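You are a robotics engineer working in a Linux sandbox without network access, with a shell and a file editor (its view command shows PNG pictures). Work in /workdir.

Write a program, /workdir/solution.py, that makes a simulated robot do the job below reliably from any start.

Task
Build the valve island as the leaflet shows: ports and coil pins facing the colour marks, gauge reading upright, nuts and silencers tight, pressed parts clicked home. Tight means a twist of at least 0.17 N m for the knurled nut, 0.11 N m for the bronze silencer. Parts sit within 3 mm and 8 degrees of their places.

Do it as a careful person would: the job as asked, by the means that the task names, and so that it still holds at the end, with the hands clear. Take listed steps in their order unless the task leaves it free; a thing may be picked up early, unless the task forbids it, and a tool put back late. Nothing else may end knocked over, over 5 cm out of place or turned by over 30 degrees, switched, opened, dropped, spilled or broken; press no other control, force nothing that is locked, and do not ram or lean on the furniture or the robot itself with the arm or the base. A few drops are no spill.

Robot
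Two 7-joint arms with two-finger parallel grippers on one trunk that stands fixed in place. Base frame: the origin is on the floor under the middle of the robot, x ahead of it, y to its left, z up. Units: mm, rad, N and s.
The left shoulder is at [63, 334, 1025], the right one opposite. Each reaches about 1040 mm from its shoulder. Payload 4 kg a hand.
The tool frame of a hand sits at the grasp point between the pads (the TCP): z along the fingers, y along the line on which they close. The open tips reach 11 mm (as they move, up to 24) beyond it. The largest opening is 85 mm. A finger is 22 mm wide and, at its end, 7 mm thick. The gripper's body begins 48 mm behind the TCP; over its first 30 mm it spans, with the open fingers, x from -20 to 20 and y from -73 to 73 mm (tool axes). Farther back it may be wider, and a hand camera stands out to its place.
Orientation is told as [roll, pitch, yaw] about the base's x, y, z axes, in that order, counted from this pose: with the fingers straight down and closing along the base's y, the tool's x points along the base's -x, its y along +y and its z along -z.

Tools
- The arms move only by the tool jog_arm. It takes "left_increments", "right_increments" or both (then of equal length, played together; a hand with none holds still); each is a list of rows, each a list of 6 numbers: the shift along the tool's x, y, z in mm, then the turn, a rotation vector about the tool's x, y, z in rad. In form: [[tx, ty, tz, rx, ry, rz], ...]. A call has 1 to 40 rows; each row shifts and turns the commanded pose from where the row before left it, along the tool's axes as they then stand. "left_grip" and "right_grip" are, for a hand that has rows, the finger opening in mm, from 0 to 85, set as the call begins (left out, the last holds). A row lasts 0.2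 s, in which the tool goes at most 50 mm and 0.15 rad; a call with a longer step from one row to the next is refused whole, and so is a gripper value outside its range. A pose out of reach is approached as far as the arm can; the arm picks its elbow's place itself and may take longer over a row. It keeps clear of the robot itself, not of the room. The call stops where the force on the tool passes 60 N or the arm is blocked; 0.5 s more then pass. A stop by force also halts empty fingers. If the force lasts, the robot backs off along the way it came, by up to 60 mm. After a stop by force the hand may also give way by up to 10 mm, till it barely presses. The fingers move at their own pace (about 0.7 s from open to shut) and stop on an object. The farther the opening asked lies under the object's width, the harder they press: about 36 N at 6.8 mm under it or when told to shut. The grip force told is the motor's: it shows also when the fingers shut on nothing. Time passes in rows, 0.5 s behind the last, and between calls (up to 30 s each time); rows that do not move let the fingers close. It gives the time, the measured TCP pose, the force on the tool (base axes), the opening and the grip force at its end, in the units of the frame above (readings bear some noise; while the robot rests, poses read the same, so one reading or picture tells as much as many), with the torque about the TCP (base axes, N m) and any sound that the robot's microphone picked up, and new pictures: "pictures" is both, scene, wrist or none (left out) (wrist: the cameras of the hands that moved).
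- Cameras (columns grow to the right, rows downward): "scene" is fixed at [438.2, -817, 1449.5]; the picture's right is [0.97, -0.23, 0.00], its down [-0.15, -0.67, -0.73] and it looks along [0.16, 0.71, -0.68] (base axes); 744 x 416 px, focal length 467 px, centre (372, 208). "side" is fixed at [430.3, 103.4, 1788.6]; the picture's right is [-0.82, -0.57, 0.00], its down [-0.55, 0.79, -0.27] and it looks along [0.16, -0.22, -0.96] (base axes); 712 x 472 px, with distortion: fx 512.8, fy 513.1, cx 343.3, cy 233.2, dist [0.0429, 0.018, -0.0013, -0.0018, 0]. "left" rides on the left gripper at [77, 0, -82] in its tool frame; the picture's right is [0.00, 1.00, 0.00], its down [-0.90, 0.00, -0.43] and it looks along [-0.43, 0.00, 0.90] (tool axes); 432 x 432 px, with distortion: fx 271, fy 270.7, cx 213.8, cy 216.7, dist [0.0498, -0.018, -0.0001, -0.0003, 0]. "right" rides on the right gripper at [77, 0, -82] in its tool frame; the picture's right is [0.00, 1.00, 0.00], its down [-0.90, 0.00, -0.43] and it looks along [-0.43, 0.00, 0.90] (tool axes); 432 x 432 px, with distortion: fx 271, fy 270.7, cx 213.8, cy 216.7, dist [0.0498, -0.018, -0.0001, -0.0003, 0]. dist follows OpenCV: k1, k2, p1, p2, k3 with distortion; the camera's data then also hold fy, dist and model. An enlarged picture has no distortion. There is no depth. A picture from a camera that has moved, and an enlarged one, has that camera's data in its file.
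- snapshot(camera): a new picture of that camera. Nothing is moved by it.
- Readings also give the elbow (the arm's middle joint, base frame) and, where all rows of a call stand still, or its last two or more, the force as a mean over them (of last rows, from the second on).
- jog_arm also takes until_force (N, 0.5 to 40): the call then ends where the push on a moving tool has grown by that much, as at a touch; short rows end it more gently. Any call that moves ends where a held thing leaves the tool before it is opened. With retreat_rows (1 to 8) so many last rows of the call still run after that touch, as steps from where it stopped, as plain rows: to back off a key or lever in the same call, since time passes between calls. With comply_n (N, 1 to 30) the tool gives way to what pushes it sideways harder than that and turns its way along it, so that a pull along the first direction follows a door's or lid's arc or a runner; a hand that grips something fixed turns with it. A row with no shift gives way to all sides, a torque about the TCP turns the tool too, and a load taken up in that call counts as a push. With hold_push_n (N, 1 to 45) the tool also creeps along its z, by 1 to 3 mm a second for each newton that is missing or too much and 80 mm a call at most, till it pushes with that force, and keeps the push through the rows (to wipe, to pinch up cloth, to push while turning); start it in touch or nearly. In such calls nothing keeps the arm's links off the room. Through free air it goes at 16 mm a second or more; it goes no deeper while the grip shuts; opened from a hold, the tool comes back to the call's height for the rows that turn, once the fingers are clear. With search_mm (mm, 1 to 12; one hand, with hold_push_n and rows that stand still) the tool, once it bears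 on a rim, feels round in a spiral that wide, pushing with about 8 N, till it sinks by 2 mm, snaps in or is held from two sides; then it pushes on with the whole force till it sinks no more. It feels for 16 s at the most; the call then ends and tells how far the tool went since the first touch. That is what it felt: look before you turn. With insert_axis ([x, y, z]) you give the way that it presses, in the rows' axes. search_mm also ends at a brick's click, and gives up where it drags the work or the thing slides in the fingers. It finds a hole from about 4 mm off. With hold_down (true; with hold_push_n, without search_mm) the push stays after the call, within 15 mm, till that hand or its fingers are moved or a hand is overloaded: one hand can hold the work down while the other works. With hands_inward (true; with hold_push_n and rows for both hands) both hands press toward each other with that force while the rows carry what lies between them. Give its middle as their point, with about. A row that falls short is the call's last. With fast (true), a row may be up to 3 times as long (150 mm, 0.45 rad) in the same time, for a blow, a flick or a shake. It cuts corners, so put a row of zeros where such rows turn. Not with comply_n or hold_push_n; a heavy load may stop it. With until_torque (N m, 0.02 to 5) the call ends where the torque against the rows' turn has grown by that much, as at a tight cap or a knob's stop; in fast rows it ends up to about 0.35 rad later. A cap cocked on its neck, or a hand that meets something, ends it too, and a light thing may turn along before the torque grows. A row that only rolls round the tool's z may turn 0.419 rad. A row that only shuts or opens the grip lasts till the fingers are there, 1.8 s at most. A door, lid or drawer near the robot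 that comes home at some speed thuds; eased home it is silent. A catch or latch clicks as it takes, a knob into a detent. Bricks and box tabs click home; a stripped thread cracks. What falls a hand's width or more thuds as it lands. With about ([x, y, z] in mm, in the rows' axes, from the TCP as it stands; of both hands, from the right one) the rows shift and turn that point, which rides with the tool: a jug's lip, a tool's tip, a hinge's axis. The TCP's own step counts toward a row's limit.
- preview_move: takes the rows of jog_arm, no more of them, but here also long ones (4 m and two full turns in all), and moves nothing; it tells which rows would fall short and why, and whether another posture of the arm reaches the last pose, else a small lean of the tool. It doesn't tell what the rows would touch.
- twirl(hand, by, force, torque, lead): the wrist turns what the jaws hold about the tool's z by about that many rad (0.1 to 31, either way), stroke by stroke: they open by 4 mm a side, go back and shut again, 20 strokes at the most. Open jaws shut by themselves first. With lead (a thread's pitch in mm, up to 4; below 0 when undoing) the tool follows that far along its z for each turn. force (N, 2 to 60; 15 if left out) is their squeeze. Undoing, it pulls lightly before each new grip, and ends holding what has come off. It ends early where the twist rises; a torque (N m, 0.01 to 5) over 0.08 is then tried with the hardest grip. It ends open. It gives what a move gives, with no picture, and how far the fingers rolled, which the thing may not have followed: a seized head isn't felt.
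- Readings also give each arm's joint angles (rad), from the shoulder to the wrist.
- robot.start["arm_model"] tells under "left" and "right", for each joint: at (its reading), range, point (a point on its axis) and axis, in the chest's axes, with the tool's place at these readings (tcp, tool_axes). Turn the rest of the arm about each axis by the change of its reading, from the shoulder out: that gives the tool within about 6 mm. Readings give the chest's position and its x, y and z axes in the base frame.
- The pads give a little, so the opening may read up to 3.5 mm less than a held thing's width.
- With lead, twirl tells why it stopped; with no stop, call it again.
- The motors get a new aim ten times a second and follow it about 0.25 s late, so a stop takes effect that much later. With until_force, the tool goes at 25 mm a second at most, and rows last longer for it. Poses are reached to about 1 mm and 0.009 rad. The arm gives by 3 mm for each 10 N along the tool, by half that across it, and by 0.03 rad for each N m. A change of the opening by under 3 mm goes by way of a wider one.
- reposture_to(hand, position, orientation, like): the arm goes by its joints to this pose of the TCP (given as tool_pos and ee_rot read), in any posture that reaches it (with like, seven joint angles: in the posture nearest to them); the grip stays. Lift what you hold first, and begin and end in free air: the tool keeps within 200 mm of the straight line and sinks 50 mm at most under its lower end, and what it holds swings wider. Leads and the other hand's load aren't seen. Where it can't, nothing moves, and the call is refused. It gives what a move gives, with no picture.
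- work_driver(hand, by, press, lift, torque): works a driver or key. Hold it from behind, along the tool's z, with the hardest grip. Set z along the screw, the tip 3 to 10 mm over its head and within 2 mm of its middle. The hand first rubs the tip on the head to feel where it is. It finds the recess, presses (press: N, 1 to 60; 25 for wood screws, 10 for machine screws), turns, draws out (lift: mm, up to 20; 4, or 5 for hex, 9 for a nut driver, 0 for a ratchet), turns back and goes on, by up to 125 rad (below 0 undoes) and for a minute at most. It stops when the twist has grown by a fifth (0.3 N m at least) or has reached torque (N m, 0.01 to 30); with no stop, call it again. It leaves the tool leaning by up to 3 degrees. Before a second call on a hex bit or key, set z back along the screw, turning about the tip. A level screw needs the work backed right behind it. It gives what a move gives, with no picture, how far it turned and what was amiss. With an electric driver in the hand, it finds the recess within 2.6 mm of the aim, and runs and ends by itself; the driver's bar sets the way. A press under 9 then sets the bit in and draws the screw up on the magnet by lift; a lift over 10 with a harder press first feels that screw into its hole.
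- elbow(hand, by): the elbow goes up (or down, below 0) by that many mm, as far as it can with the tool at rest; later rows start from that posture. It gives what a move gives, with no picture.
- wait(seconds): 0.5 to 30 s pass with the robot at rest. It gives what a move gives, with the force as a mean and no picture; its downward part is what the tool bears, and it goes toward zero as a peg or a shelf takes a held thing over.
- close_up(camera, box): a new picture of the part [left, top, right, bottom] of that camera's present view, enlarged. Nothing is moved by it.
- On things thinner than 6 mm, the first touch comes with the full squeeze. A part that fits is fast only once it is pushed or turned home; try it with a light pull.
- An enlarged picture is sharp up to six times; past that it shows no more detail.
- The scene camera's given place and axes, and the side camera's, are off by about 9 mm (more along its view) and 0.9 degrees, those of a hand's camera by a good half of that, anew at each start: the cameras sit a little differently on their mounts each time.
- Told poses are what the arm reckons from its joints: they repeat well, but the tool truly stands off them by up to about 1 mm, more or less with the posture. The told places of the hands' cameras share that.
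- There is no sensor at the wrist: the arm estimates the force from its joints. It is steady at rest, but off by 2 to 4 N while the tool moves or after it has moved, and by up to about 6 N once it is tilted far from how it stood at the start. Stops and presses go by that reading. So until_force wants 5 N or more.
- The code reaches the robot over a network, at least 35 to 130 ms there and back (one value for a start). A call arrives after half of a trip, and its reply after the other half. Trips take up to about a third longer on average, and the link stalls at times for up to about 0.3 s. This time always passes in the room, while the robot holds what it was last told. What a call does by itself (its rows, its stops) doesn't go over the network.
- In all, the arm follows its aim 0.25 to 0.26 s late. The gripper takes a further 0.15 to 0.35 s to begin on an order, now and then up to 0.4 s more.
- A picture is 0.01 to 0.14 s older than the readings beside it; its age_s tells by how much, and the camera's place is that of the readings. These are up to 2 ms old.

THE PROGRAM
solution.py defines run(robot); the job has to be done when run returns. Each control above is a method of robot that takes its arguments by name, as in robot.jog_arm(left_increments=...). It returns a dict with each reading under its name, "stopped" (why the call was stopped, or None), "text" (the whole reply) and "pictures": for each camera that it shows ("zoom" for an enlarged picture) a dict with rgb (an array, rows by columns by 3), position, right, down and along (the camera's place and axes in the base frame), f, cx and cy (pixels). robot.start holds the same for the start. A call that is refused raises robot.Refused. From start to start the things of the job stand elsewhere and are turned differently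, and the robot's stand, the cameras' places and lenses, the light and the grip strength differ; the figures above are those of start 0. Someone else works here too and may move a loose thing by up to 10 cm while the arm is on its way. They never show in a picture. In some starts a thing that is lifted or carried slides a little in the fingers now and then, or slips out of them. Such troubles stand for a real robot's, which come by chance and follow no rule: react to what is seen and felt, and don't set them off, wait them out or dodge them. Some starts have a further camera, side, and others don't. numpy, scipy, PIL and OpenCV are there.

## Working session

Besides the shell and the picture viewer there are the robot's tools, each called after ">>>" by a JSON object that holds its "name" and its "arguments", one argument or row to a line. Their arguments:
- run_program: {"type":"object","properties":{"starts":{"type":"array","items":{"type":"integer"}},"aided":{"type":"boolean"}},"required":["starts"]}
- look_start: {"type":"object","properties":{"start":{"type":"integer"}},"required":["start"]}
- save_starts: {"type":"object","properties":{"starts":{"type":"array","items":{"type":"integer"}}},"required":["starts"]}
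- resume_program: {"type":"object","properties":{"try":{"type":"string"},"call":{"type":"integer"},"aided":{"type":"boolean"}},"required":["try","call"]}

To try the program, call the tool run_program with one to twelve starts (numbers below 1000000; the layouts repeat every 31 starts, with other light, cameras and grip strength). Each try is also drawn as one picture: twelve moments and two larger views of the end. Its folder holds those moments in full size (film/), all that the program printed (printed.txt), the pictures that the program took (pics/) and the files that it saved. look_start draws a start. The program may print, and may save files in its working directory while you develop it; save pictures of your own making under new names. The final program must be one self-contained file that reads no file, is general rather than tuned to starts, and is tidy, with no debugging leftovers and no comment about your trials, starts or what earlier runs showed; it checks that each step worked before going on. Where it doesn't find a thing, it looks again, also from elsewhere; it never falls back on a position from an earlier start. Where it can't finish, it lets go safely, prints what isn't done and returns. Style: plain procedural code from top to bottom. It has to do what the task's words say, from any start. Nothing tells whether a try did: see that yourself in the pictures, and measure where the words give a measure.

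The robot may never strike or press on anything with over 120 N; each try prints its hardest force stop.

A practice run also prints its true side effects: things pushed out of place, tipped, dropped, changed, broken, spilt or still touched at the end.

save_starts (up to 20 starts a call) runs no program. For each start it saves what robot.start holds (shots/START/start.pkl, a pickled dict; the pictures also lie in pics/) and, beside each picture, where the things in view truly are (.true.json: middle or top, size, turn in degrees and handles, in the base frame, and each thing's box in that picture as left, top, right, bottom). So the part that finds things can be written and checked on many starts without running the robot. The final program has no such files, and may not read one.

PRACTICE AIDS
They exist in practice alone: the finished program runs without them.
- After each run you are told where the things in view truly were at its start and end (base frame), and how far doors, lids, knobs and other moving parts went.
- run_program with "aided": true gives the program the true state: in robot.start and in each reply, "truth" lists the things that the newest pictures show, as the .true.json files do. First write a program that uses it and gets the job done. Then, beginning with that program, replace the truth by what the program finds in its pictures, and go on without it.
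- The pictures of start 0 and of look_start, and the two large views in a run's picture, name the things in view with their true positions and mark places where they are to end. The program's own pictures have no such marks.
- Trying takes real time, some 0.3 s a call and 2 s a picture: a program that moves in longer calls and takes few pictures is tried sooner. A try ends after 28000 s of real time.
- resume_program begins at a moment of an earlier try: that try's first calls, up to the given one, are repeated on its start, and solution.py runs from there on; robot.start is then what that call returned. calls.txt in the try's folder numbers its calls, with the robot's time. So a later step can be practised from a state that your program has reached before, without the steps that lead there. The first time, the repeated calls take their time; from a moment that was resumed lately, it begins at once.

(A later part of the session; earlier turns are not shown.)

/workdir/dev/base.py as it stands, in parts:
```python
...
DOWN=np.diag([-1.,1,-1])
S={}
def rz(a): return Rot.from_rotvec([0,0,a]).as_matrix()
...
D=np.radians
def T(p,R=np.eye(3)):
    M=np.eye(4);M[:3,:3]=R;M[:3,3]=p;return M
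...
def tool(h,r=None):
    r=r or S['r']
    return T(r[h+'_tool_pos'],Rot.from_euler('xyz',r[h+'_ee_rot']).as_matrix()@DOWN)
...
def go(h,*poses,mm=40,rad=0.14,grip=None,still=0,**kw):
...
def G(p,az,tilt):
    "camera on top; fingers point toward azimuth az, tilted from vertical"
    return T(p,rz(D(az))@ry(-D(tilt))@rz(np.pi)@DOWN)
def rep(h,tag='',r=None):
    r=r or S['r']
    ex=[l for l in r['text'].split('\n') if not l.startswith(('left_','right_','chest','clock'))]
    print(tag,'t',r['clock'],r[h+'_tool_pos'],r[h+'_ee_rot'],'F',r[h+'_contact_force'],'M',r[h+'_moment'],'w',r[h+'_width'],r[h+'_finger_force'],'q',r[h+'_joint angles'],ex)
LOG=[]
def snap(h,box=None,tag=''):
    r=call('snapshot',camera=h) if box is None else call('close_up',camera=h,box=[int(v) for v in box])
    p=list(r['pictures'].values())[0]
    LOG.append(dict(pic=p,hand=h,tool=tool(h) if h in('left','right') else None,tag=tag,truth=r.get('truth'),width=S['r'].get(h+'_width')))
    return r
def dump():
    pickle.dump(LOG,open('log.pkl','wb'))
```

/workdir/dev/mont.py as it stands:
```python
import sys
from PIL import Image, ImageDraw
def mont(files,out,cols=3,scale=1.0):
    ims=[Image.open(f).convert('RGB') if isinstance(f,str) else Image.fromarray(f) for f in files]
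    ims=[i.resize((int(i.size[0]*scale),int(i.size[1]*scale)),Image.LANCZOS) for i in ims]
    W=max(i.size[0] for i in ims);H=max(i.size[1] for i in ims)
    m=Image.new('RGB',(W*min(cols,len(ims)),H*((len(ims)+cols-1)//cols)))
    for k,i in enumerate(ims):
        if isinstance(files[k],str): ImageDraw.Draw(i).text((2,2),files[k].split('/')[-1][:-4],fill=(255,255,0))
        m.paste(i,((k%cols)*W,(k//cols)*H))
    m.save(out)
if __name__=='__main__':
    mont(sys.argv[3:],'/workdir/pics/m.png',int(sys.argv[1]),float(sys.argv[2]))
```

View /workdir/pics/m.png

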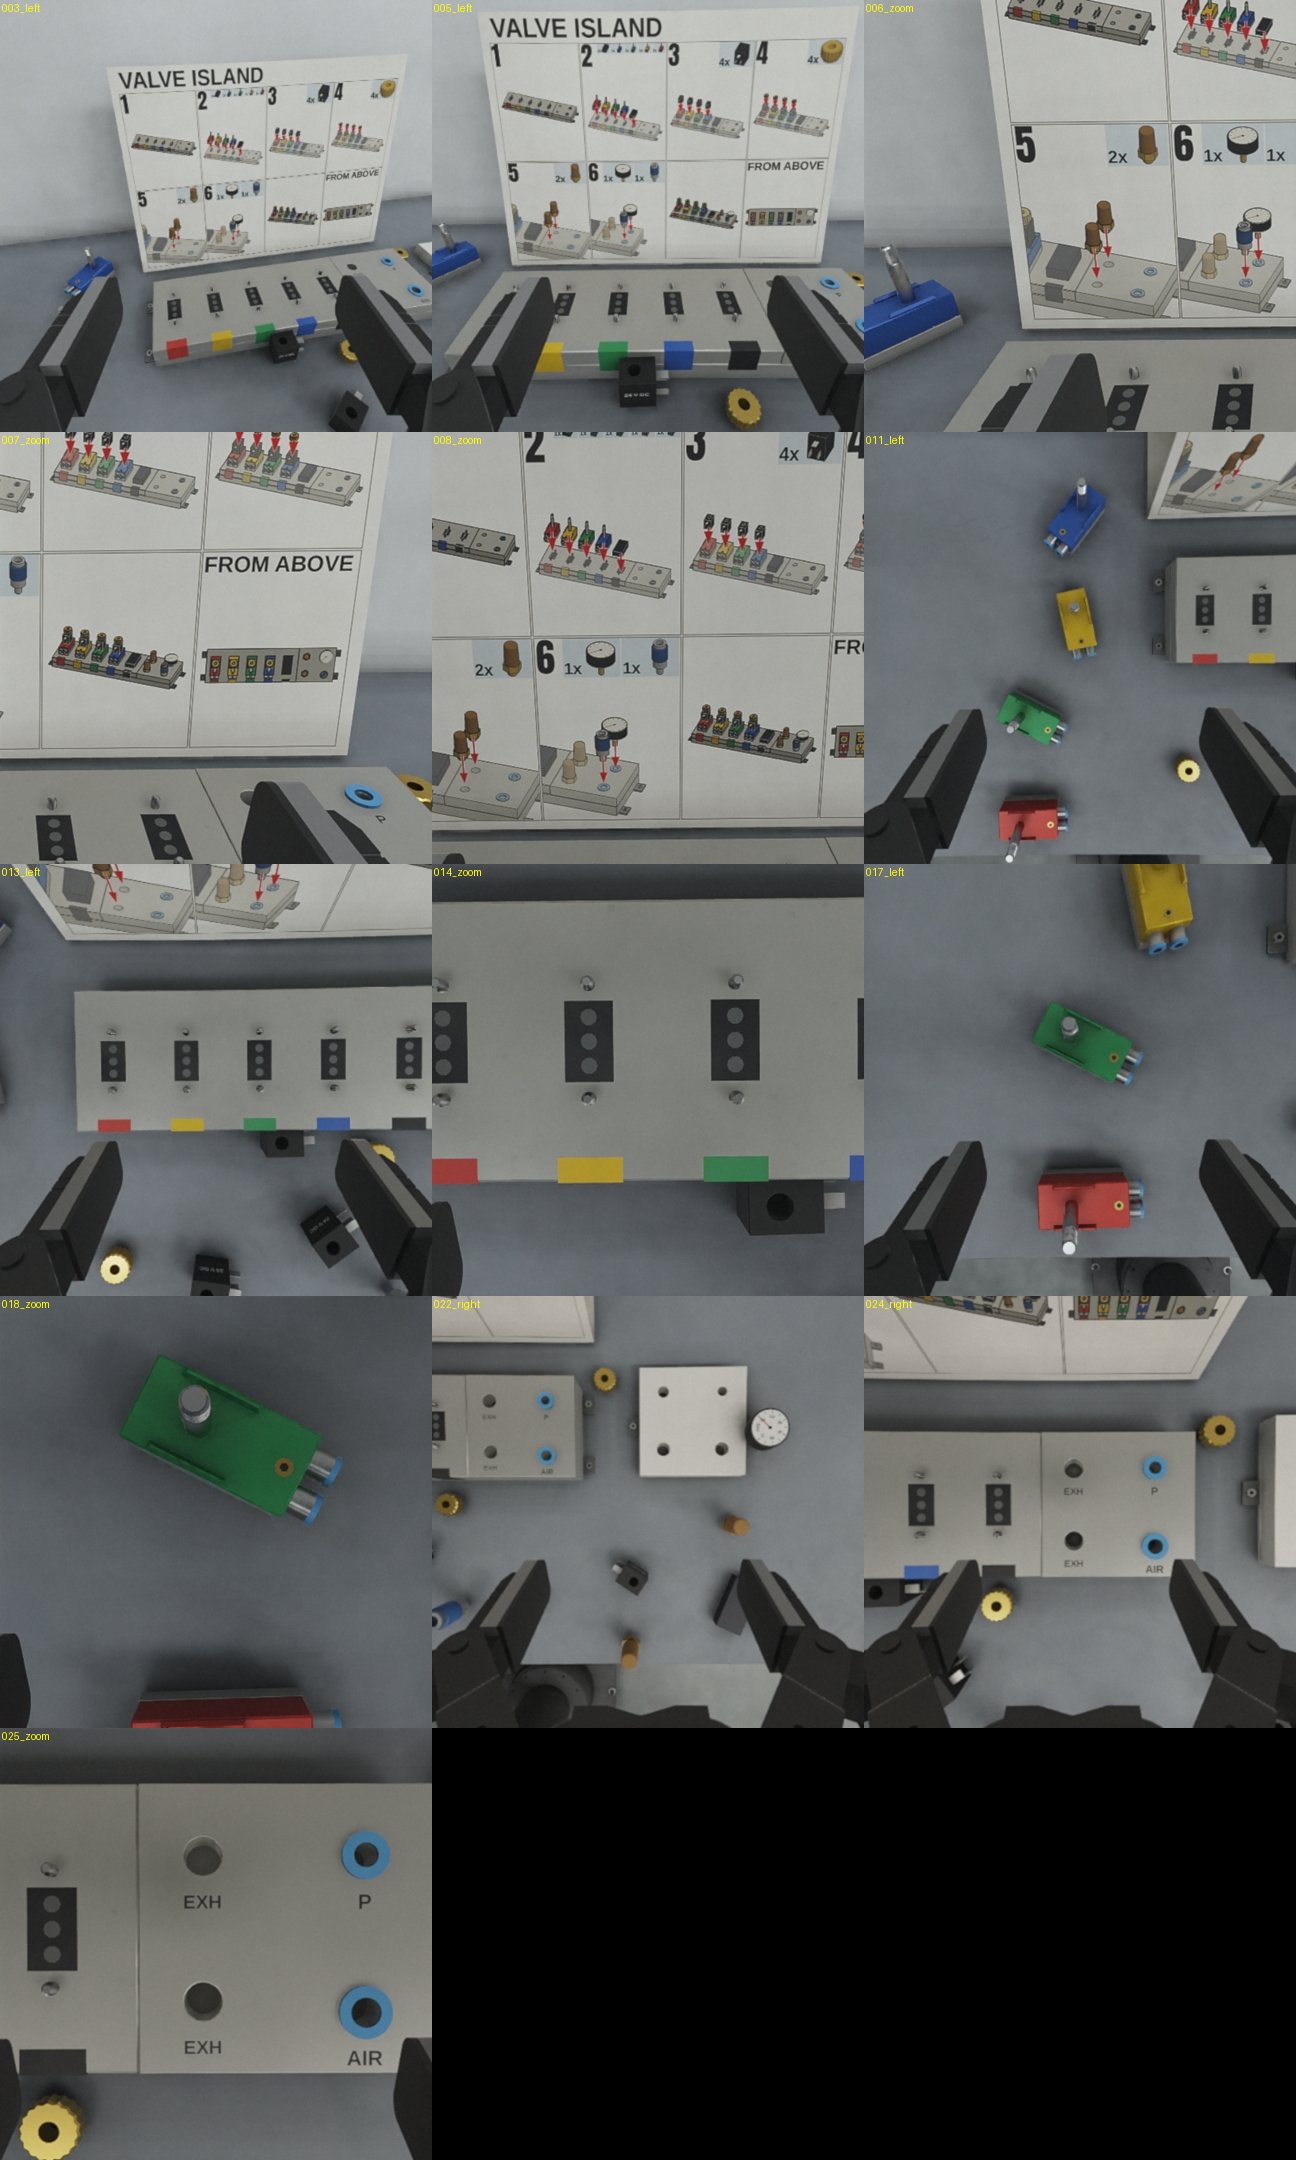

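```bash
cd /workdir; cat >> dev/base.py <<'EOF'
CAM=T([77,0,-82],np.array([[0,1,0],[-0.9026,0,-0.4305],[-0.4305,0,0.9026]]).T)
def view(p,dist,az,tilt,up=0):
    "tool pose that sees p at dist, 'up' degrees above the picture centre"
    M=G([0,0,0],az,tilt);C=M@CAM
    d=C[:3,:3]@np.array([0,-np.sin(D(up)),np.cos(D(up))])
    M[:3,3]=np.array(p)-d*dist-C[:3,3]
    return M
def zoom(h,p,half,tag=''):
    C=tool(h)@CAM;q=C[:3,:3].T@(np.array(p)-C[:3,3])
    u,v,s=214+271*q[0]/q[2],216+271*q[1]/q[2],max(36,271*half/q[2])
    return snap(h,np.clip([u-s,v-s,u+s,v+s],0,432),tag)
EOF
cat > dev/e2.py <<'EOF'
def run(robot):
    S['robot']=robot;S['r']=robot.start
    h='left'
    go(h,T([480,200,1020],rz(D(90))@DOWN),G([520,200,1020],0,0))
    for p,d,az,ti in [([770,0,770],200,0,25),([770,0,770],150,-50,30),([770,20,770],160,30,45),([770,-100,770],260,-30,45),([770,-30,770],170,0,60)]:
        go(h,view(p,d,az,ti));snap(h,tag='cal')
    for name,p,half,vs in [('valve',[551,256,770],55,[(0,25,150),(0,75,190),(80,65,180)]),('coil',[588,8,755],28,[(0,25,150),(0,70,190),(-80,65,190)]),('nut',[599,90,747],20,[(0,25,150),(0,70,190)])]:
        for az,ti,d in vs:
            M=view(p,d,az,ti);U=M.copy();U[2,3]=900;V=tool(h);V[2,3]=900
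            go(h,V,U,M);zoom(h,p,half,name)
    V=tool(h);V[2,3]=950
    go(h,V,G([640,-100,900],0,88));zoom(h,[880,-178,815],40,'leaf');zoom(h,[880,-95,815],40,'leaf')
    go(h,G([480,250,1000],0,25))
    h='right'
    go(h,T([480,-300,1020],rz(D(-90))@DOWN),G([520,-300,1020],0,0))
    for p,d,az,ti in [([770,-150,770],200,0,25),([770,-170,770],150,50,30),([770,-170,770],160,-30,45),([770,-80,770],260,30,45),([770,-150,770],170,0,60)]:
        go(h,view(p,d,az,ti));snap(h,tag='cal')
    for name,p,half,vs in [('ports',[770,-205,770],45,[(0,25,150),(0,70,170)]),('pins',[770,-110,770],30,[(0,25,150),(60,75,170)]),('sil',[664,-446,762],30,[(0,25,150),(0,75,200)]),('air',[572,-139,766],34,[(0,25,150),(0,80,190)]),('gauge',[772,-470,770],40,[(0,25,150),(0,75,210)]),('plate',[573,-452,748],42,[(0,25,150),(0,70,190)]),('coil',[588,8,755],28,[(75,70,190)])]:
        for az,ti,d in vs:
            M=view(p,d,az,ti);U=M.copy();U[2,3]=900;V=tool(h);V[2,3]=900
            go(h,V,U,M);zoom(h,p,half,name)
    V=tool(h);V[2,3]=950
    go(h,V,G([500,-250,1000],30,45))
    go('left',G([560,130,950],-90,0))
    go(h,view([560,130,1050],400,80,110));rep(h)
    for w in (85,45,25):
        go('left',tool('left'),grip=w,still=4);zoom(h,[560,130,1020],110,f'grip{w}');LOG[-1]['other']=tool('left')
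    go('left',G([560,130,950],0,0));zoom(h,[560,130,1070],160,'gripside');LOG[-1]['other']=tool('left')
    dump()
EOF
cat dev/base.py dev/e2.py > solution.py
```

```text
(no output)
```

>>> {"name": "run_program", "arguments": {
  "starts": [0],
  "aided": true
}}

```text
start 0: the program crashed; ended at 102 s after 56 calls; force stops 0; side effects: none; picture: runs/004_start0/film.png
truly, at the start (base frame, mm): solenoid coil middle [629.0, -87.0, 755.0], turned 36.0 degrees; solenoid coil middle [588.0, 8.0, 755.0], turned -8.0 degrees; solenoid coil middle [705.0, -51.0, 755.0], turned 1.0 degrees; solenoid coil middle [608.0, -329.0, 755.0], turned 146.0 degrees; red valve middle [551.0, 256.0, 775.0], turned 1.0 degrees; knurled nut middle [599.0, 90.0, 747.0], turned -144.0 degrees; yellow valve middle [757.0, 208.0, 775.0], turned -78.0 degrees; knurled nut middle [827.0, -303.0, 747.0], turned 104.0 degrees; green valve middle [657.0, 256.0, 775.0], turned -27.0 degrees; knurled nut middle [577.0, -220.0, 747.0], turned -6.0 degrees; blue valve middle [864.0, 210.0, 775.0], turned -128.0 degrees; knurled nut middle [688.0, -126.0, 747.0], turned -78.0 degrees; blanking plate middle [573.0, -452.0, 748.0], turned 67.0 degrees; bronze silencer middle [664.0, -446.0, 762.0], turned 87.0 degrees; bronze silencer middle [526.0, -331.0, 762.0], turned 21.0 degrees; air coupling middle [572.0, -139.0, 766.0], turned -69.0 degrees
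truly, at the end (base frame, mm): solenoid coil middle [629.0, -87.0, 755.0], turned 36.0 degrees; solenoid coil middle [588.0, 8.0, 755.0], turned -8.0 degrees; solenoid coil middle [705.0, -51.0, 755.0], turned 1.0 degrees; solenoid coil middle [608.0, -329.0, 755.0], turned 146.0 degrees; red valve middle [551.0, 256.0, 775.0], turned 1.0 degrees; knurled nut middle [599.0, 90.0, 747.0], turned -144.0 degrees; yellow valve middle [757.0, 208.0, 775.0], turned -78.0 degrees; knurled nut middle [827.0, -303.0, 747.0], turned 104.0 degrees; green valve middle [657.0, 256.0, 775.0], turned -27.0 degrees; knurled nut middle [577.0, -220.0, 747.0], turned -6.0 degrees; blue valve middle [864.0, 210.0, 775.0], turned -128.0 degrees; knurled nut middle [688.0, -126.0, 747.0], turned -78.0 degrees; blanking plate middle [573.0, -452.0, 748.0], turned 67.0 degrees; bronze silencer middle [664.0, -446.0, 762.0], turned 87.0 degrees; bronze silencer middle [526.0, -331.0, 762.0], turned 21.0 degrees; air coupling middle [572.0, -139.0, 766.0], turned -69.0 degrees
Traceback (most recent call last):
  File "solution.py", line 81, in run
    go(h,V,U,M);zoom(h,p,half,name)
                ~~~~^^^^^^^^^^^^^^^
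  File "solution.py", line 60, in zoom
    return snap(h,np.clip([u-s,v-s,u+s,v+s],0,432),tag)
  File "solution.py", line 44, in snap
    r=call('snapshot',camera=h) if box is None else call('close_up',camera=h,box=[int(v) for v in box])
                                                    ~~~~^^^^^^^^^^^^^^^^^^^^^^^^^^^^^^^^^^^^^^^^^^^^^^^
  File "solution.py", line 12, in call
    r=getattr(S['robot'],name)(**kw)
Refused: the box must be [left, top, right, bottom]
```

```bash
cd /workdir; R=$(ls -d runs/* | tail -1); ls $R/pics/*zoom.png | wc -l; python3 dev/mont.py 4 1 $(ls $R/pics/*zoom.png | head -12); cp pics/m.png pics/ma.png;  python3 dev/mont.py 4 1 $(ls $R/pics/*zoom.png | tail -n +13)
```

```text
16
```

View /workdir/pics/ma.png

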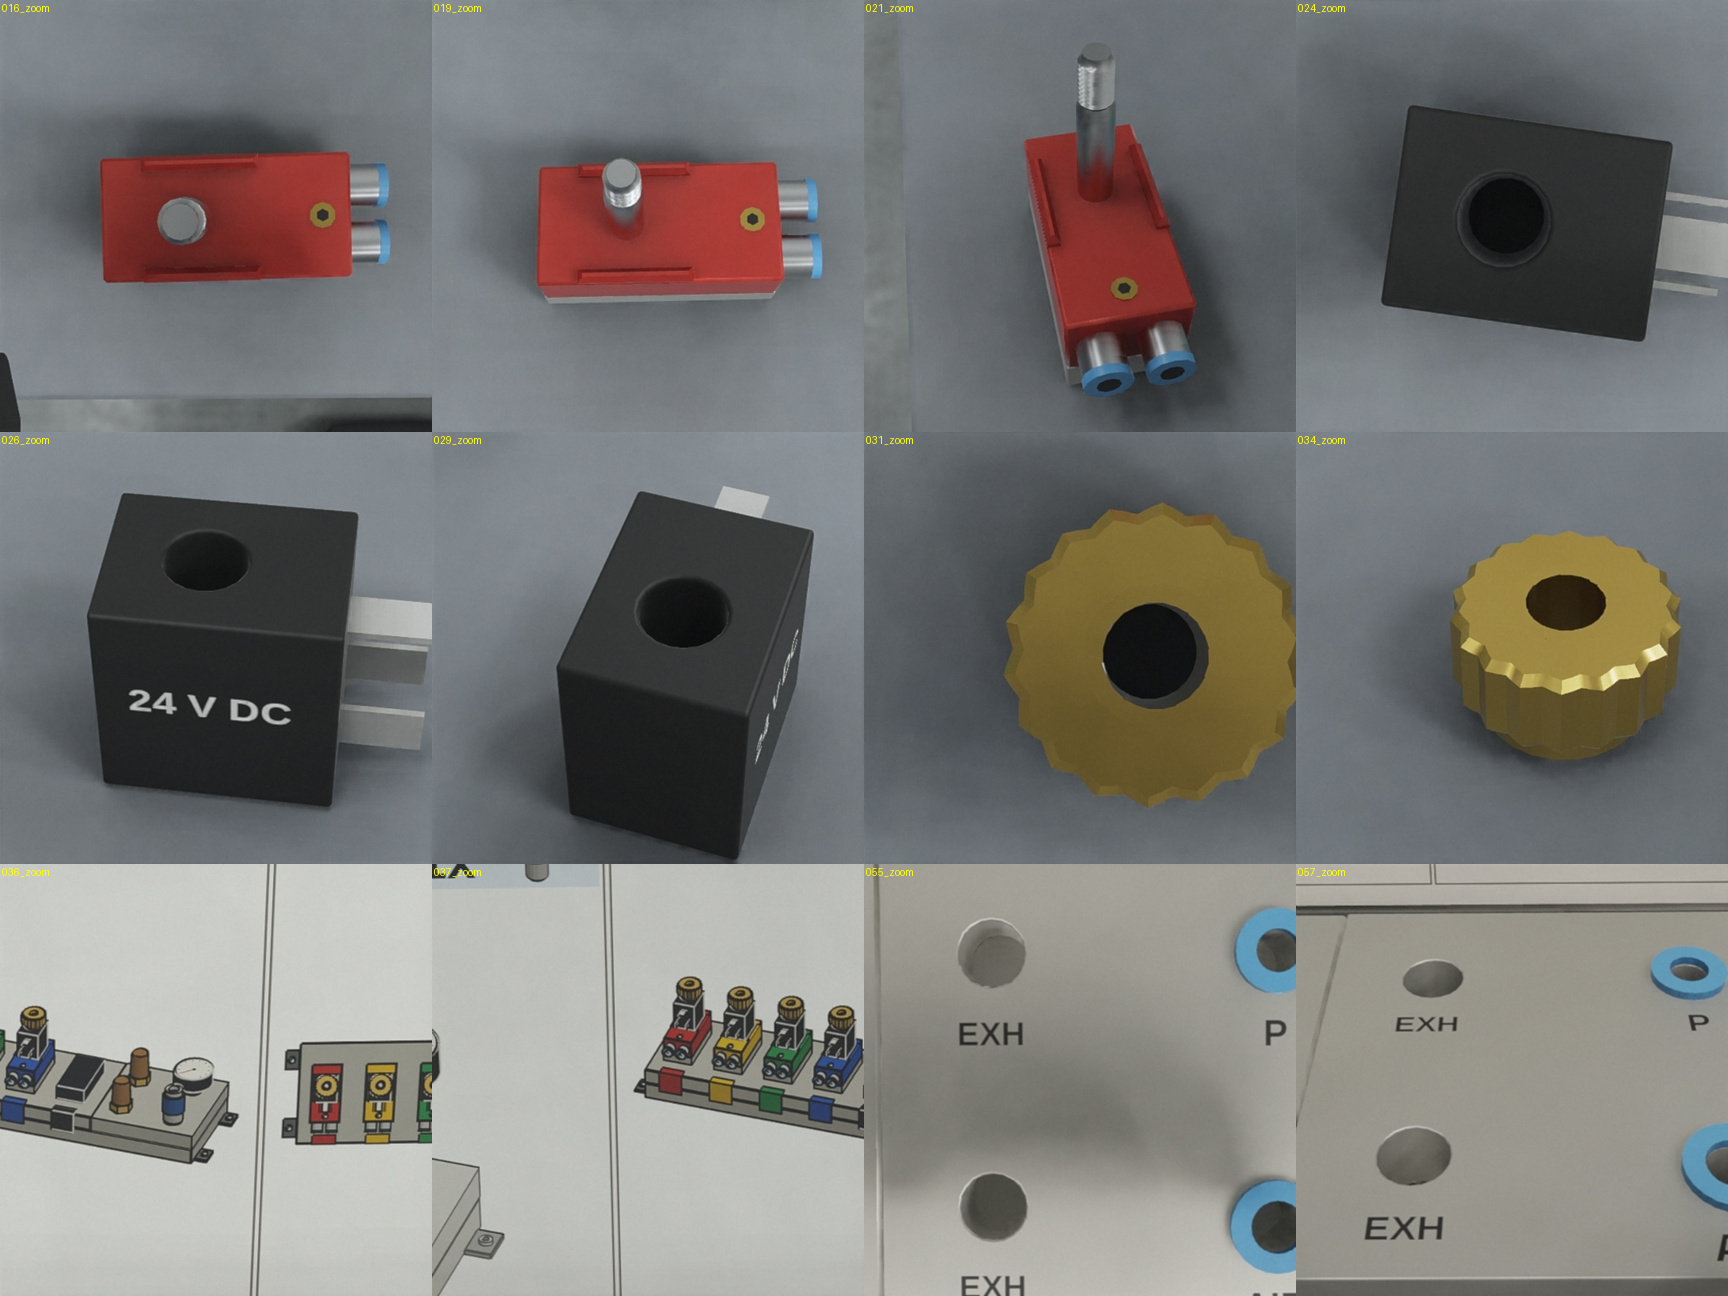

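View /workdir/pics/m.png

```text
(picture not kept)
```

```bash
cd /workdir; tail -4 runs/004_start0/calls.txt
cat >> dev/base.py <<'EOF'
def run(robot):
    S['robot']=robot;S['r']=robot.start
    try: main(robot)
    finally: dump()
EOF
cat > dev/e3.py <<'EOF'
def main(robot):
    h='left'
    go(h,T([480,200,1020],rz(D(90))@DOWN),G([520,200,1020],0,0))
    for p,d,az,ti in [([770,0,770],200,0,25),([770,0,770],150,-50,30),([770,20,770],160,30,45),([770,-100,770],260,-30,45),([770,-30,770],170,0,60)]:
        go(h,view(p,d,az,ti));snap(h,tag='cal')
    for name,p,half,vs in [('valve',[551,256,770],55,[(0,25,150)]),('valve',[657,256,775],55,[(0,75,190),(-50,75,190)]),('coil',[588,8,755],32,[(0,25,150),(-40,70,190)]),('nut',[599,90,747],24,[(0,25,150),(-30,75,190)])]:
        for az,ti,d in vs:
            M=view(p,d,az,ti);U=M.copy();U[2,3]=900;V=tool(h);V[2,3]=900
            go(h,V,U,M);zoom(h,p,half,name)
    V=tool(h);V[2,3]=950
    go(h,V,G([480,250,1000],0,25))
    h='right'
    go(h,T([480,-300,1020],rz(D(-90))@DOWN),G([520,-300,1020],0,0))
    for p,d,az,ti in [([770,-150,770],200,0,25),([770,-170,770],150,50,30),([770,-170,770],160,-30,45),([770,-80,770],260,30,45),([770,-150,770],170,0,60)]:
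        go(h,view(p,d,az,ti));snap(h,tag='cal')
    go(h,G([760,-240,850],0,80));zoom(h,[880,-240,815],35,'leaf')
    for name,p,half,vs in [('ports',[770,-225,770],45,[(0,25,150),(0,70,170)]),('pins',[770,-135,770],30,[(0,25,150),(60,75,170)]),('sil',[664,-446,762],30,[(0,25,150),(0,80,210)]),('air',[572,-139,766],34,[(0,25,150),(60,75,200)]),('gauge',[772,-470,770],40,[(0,25,150),(0,80,210)]),('plate',[573,-452,748],42,[(0,25,150),(-50,65,190)]),('block',[775,-395,760],70,[(0,25,190),(0,65,210)])]:
        for az,ti,d in vs:
            M=view(p,d,az,ti);U=M.copy();U[2,3]=900;V=tool(h);V[2,3]=900
            r=go(h,V,U,M)
            if np.linalg.norm(tool(h)[:3,3]-M[:3,3])>5: rep(h,name)
            zoom(h,p,half,name)
    V=tool(h);V[2,3]=950
    go(h,V,G([520,-250,1000],30,45))
    go('left',G([560,130,950],-90,0))
    go(h,view([560,130,1050],400,80,110));rep(h)
    for w in (85,45,25):
        go('left',tool('left'),grip=w,still=4);zoom(h,[560,130,1020],110,f'grip{w}');LOG[-1]['other']=tool('left')
    go('left',G([560,130,950],0,0));zoom(h,[560,130,1070],160,'gripside');LOG[-1]['other']=tool('left')
EOF
cat dev/base.py dev/e3.py > solution.py
```

```text
52 94.4 s close_up
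53 98.1 s jog_arm
54 98.2 s close_up
55 102.2 s jog_arm
```

>>> {"name": "run_program", "arguments": {
  "starts": [0],
  "aided": true
}}

```text
start 0: the program crashed; ended at 94 s after 53 calls; force stops 0; side effects: none; picture: runs/005_start0/film.png
truly, at the start (base frame, mm): solenoid coil middle [629.0, -87.0, 755.0], turned 36.0 degrees; solenoid coil middle [588.0, 8.0, 755.0], turned -8.0 degrees; solenoid coil middle [705.0, -51.0, 755.0], turned 1.0 degrees; solenoid coil middle [608.0, -329.0, 755.0], turned 146.0 degrees; red valve middle [551.0, 256.0, 775.0], turned 1.0 degrees; knurled nut middle [599.0, 90.0, 747.0], turned -144.0 degrees; yellow valve middle [757.0, 208.0, 775.0], turned -78.0 degrees; knurled nut middle [827.0, -303.0, 747.0], turned 104.0 degrees; green valve middle [657.0, 256.0, 775.0], turned -27.0 degrees; knurled nut middle [577.0, -220.0, 747.0], turned -6.0 degrees; blue valve middle [864.0, 210.0, 775.0], turned -128.0 degrees; knurled nut middle [688.0, -126.0, 747.0], turned -78.0 degrees; blanking plate middle [573.0, -452.0, 748.0], turned 67.0 degrees; bronze silencer middle [664.0, -446.0, 762.0], turned 87.0 degrees; bronze silencer middle [526.0, -331.0, 762.0], turned 21.0 degrees; air coupling middle [572.0, -139.0, 766.0], turned -69.0 degrees
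truly, at the end (base frame, mm): solenoid coil middle [629.0, -87.0, 755.0], turned 36.0 degrees; solenoid coil middle [588.0, 8.0, 755.0], turned -8.0 degrees; solenoid coil middle [705.0, -51.0, 755.0], turned 1.0 degrees; solenoid coil middle [608.0, -329.0, 755.0], turned 146.0 degrees; red valve middle [551.0, 256.0, 775.0], turned 1.0 degrees; knurled nut middle [599.0, 90.0, 747.0], turned -144.0 degrees; yellow valve middle [757.0, 208.0, 775.0], turned -78.0 degrees; knurled nut middle [827.0, -303.0, 747.0], turned 104.0 degrees; green valve middle [657.0, 256.0, 775.0], turned -27.0 degrees; knurled nut middle [577.0, -220.0, 747.0], turned -6.0 degrees; blue valve middle [864.0, 210.0, 775.0], turned -128.0 degrees; knurled nut middle [688.0, -126.0, 747.0], turned -78.0 degrees; blanking plate middle [573.0, -452.0, 748.0], turned 67.0 degrees; bronze silencer middle [664.0, -446.0, 762.0], turned 87.0 degrees; bronze silencer middle [526.0, -331.0, 762.0], turned 21.0 degrees; air coupling middle [572.0, -139.0, 766.0], turned -69.0 degrees
air t 94.2 [560.6, -443.3, 899.3] [-0.012, 1.387, 3.131] F [-1.2, -1.0, -0.7] M [0.04, -0.09, 0.27] w 85.1 0.1 q [-1.094, 1.278, -0.761, 2.531, 0.443, -1.407, 0.895] ['right hand out of reach, approached as far as the arm can: row 4 (row 4: joint 4 at its end (1 is at the shoulder); short by 36.0 mm and 0.105 rad)', "right joints allow a turn about the tool's z of: [5.236, -2.269]"]
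Traceback (most recent call last):
  File "solution.py", line 63, in run
    try: main(robot)
         ~~~~^^^^^^^
  File "solution.py", line 86, in main
    zoom(h,p,half,name)
    ~~~~^^^^^^^^^^^^^^^
  File "solution.py", line 60, in zoom
    return snap(h,np.clip([u-s,v-s,u+s,v+s],0,432),tag)
  File "solution.py", line 44, in snap
    r=call('snapshot',camera=h) if box is None else call('close_up',camera=h,box=[int(v) for v in box])
                                                    ~~~~^^^^^^^^^^^^^^^^^^^^^^^^^^^^^^^^^^^^^^^^^^^^^^^
  File "solution.py", line 12, in call
    r=getattr(S['robot'],name)(**kw)
Refused: the box must be [left, top, right, bottom]
```

```bash
cd /workdir; R=$(ls -d runs/* | tail -1); cat > t.py <<EOF
import pickle,sys;sys.path.insert(0,'dev')
from mont import mont
L=pickle.load(open('$R/log.pkl','rb'))
print([(i,l['tag']) for i,l in enumerate(L)])
mont([l['pic']['rgb'] for l in L if l['tag'] in('leaf','air','gauge','plate','block') or l['tag'].startswith('grip')][:],'pics/m.png',4,0.9)
EOF
python3 t.py
```

```text
[(0, 'cal'), (1, 'cal'), (2, 'cal'), (3, 'cal'), (4, 'cal'), (5, 'valve'), (6, 'valve'), (7, 'valve'), (8, 'coil'), (9, 'coil'), (10, 'nut'), (11, 'nut'), (12, 'cal'), (13, 'cal'), (14, 'cal'), (15, 'cal'), (16, 'cal'), (17, 'leaf'), (18, 'ports'), (19, 'ports'), (20, 'pins'), (21, 'pins'), (22, 'sil'), (23, 'sil')]
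```

View /workdir/pics/m.png

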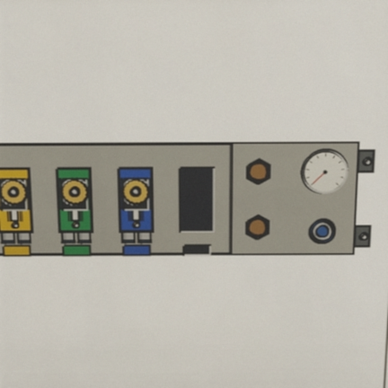

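```bash
cd /workdir; cat > dev/e4.py <<'EOF'
def main(robot):
    h='right'
    go(h,G([620,-400,920],0,40))
    for name,p,half,vs in [('air',[572,-139,766],34,[(0,25,150),(60,75,200)]),('gauge',[772,-470,770],42,[(0,25,150),(0,85,210)]),('plate',[573,-452,748],42,[(0,25,150),(-50,65,190)]),('block',[775,-395,760],70,[(0,25,190),(0,65,210)])]:
        for az,ti,d in vs:
            M=view(p,d,az,ti);U=M.copy();U[2,3]=900;V=tool(h);V[2,3]=900
            r=go(h,V,G(V[:3,3],0,30),U,M)
            if np.linalg.norm(tool(h)[:3,3]-M[:3,3])>5: rep(h,name)
            else: zoom(h,p,half,name)
    V=tool(h);V[2,3]=950
    go(h,V,G([520,-250,1000],30,45))
    go('left',G([560,130,950],-90,0))
    go(h,view([560,130,1050],400,80,110));rep(h)
    for w in (85,45,25):
        go('left',tool('left'),grip=w,still=4);zoom(h,[560,130,1020],110,f'grip{w}');LOG[-1]['other']=tool('left')
    go('left',G([560,130,950],0,0));zoom(h,[560,130,1070],160,'gripside');LOG[-1]['other']=tool('left')
EOF
cat dev/base.py dev/e4.py > solution.py
```

```text
(no output)
```

>>> {"name": "resume_program", "arguments": {
  "try": "runs/005_start0",
  "call": 52,
  "aided": true
}}

```text
start 0: the program ran to its end; ended at 153 s after 26 calls; force stops 0; side effects: none; picture: runs/006_start0/film.png
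truly, at the start (base frame, mm): solenoid coil middle [629.0, -87.0, 755.0], turned 36.0 degrees; solenoid coil middle [588.0, 8.0, 755.0], turned -8.0 degrees; solenoid coil middle [705.0, -51.0, 755.0], turned 1.0 degrees; solenoid coil middle [608.0, -329.0, 755.0], turned 146.0 degrees; red valve middle [551.0, 256.0, 775.0], turned 1.0 degrees; knurled nut middle [599.0, 90.0, 747.0], turned -144.0 degrees; yellow valve middle [757.0, 208.0, 775.0], turned -78.0 degrees; knurled nut middle [827.0, -303.0, 747.0], turned 104.0 degrees; green valve middle [657.0, 256.0, 775.0], turned -27.0 degrees; knurled nut middle [577.0, -220.0, 747.0], turned -6.0 degrees; blue valve middle [864.0, 210.0, 775.0], turned -128.0 degrees; knurled nut middle [688.0, -126.0, 747.0], turned -78.0 degrees; blanking plate middle [573.0, -452.0, 748.0], turned 67.0 degrees; bronze silencer middle [664.0, -446.0, 762.0], turned 87.0 degrees; bronze silencer middle [526.0, -331.0, 762.0], turned 21.0 degrees; air coupling middle [572.0, -139.0, 766.0], turned -69.0 degrees
truly, at the end (base frame, mm): solenoid coil middle [629.0, -87.0, 755.0], turned 36.0 degrees; solenoid coil middle [588.0, 8.0, 755.0], turned -8.0 degrees; solenoid coil middle [705.0, -51.0, 755.0], turned 1.0 degrees; solenoid coil middle [608.0, -329.0, 755.0], turned 146.0 degrees; red valve middle [551.0, 256.0, 775.0], turned 1.0 degrees; knurled nut middle [599.0, 90.0, 747.0], turned -144.0 degrees; yellow valve middle [757.0, 208.0, 775.0], turned -78.0 degrees; knurled nut middle [827.0, -303.0, 747.0], turned 104.0 degrees; green valve middle [657.0, 256.0, 775.0], turned -27.0 degrees; knurled nut middle [577.0, -220.0, 747.0], turned -6.0 degrees; blue valve middle [864.0, 210.0, 775.0], turned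 -128.0 degrees; knurled nut middle [688.0, -126.0, 747.0], turned -78.0 degrees; blanking plate middle [572.0, -452.0, 748.0], turned 67.0 degrees; bronze silencer middle [664.0, -446.0, 762.0], turned 87.0 degrees; bronze silencer middle [526.0, -331.0, 762.0], turned 21.0 degrees; air coupling middle [572.0, -139.0, 766.0], turned -69.0 degrees
gauge t 116.6 [666.2, -469.1, 800.3] [0.003, 1.469, 3.14] F [-0.7, -1.7, 11.4] M [0.07, 0.93, 0.45] w 85.1 0.0 q [-1.012, 1.55, -0.719, 2.066, 0.628, -1.255, 0.827] ["right joints allow a turn about the tool's z of: [4.887, -4.712]"]
plate t 121.7 [539.9, -453.0, 782.2] [0.0, 0.448, -3.14] F [-0.2, -0.1, -1.1] M [-0.01, -0.08, 0.05] w 85.1 0.0 q [-0.56, 0.693, -0.297, 2.121, -0.394, -0.079, 0.771] ["right joints allow a turn about the tool's z of: [5.061, -4.189]"]
 t 144.1 [508.5, -161.1, 1043.7] [-3.133, 1.224, 1.405] F [4.5, 0.8, 2.5] M [-0.45, -0.17, 0.79] w 85.1 0.1 q [-0.976, 2.169, -1.904, 1.918, 0.545, 0.634, 1.257] ["right joints allow a turn about the tool's z of: [5.934, -1.745]"]
```

```bash
cd /workdir; R=$(ls -d runs/* | tail -1); cat > t.py <<EOF
import pickle,sys;sys.path.insert(0,'dev')
from mont import mont
L=pickle.load(open('$R/log.pkl','rb'))
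print('$R',[(i,l['tag']) for i,l in enumerate(L)])
mont([l['pic']['rgb'] for l in L],'pics/m.png',4,0.9)
EOF
python3 t.py
```

```text
runs/006_start0 [(0, 'air'), (1, 'air'), (2, 'gauge'), (3, 'plate'), (4, 'block'), (5, 'block'), (6, 'grip85'), (7, 'grip45'), (8, 'grip25'), (9, 'gripside')]
```

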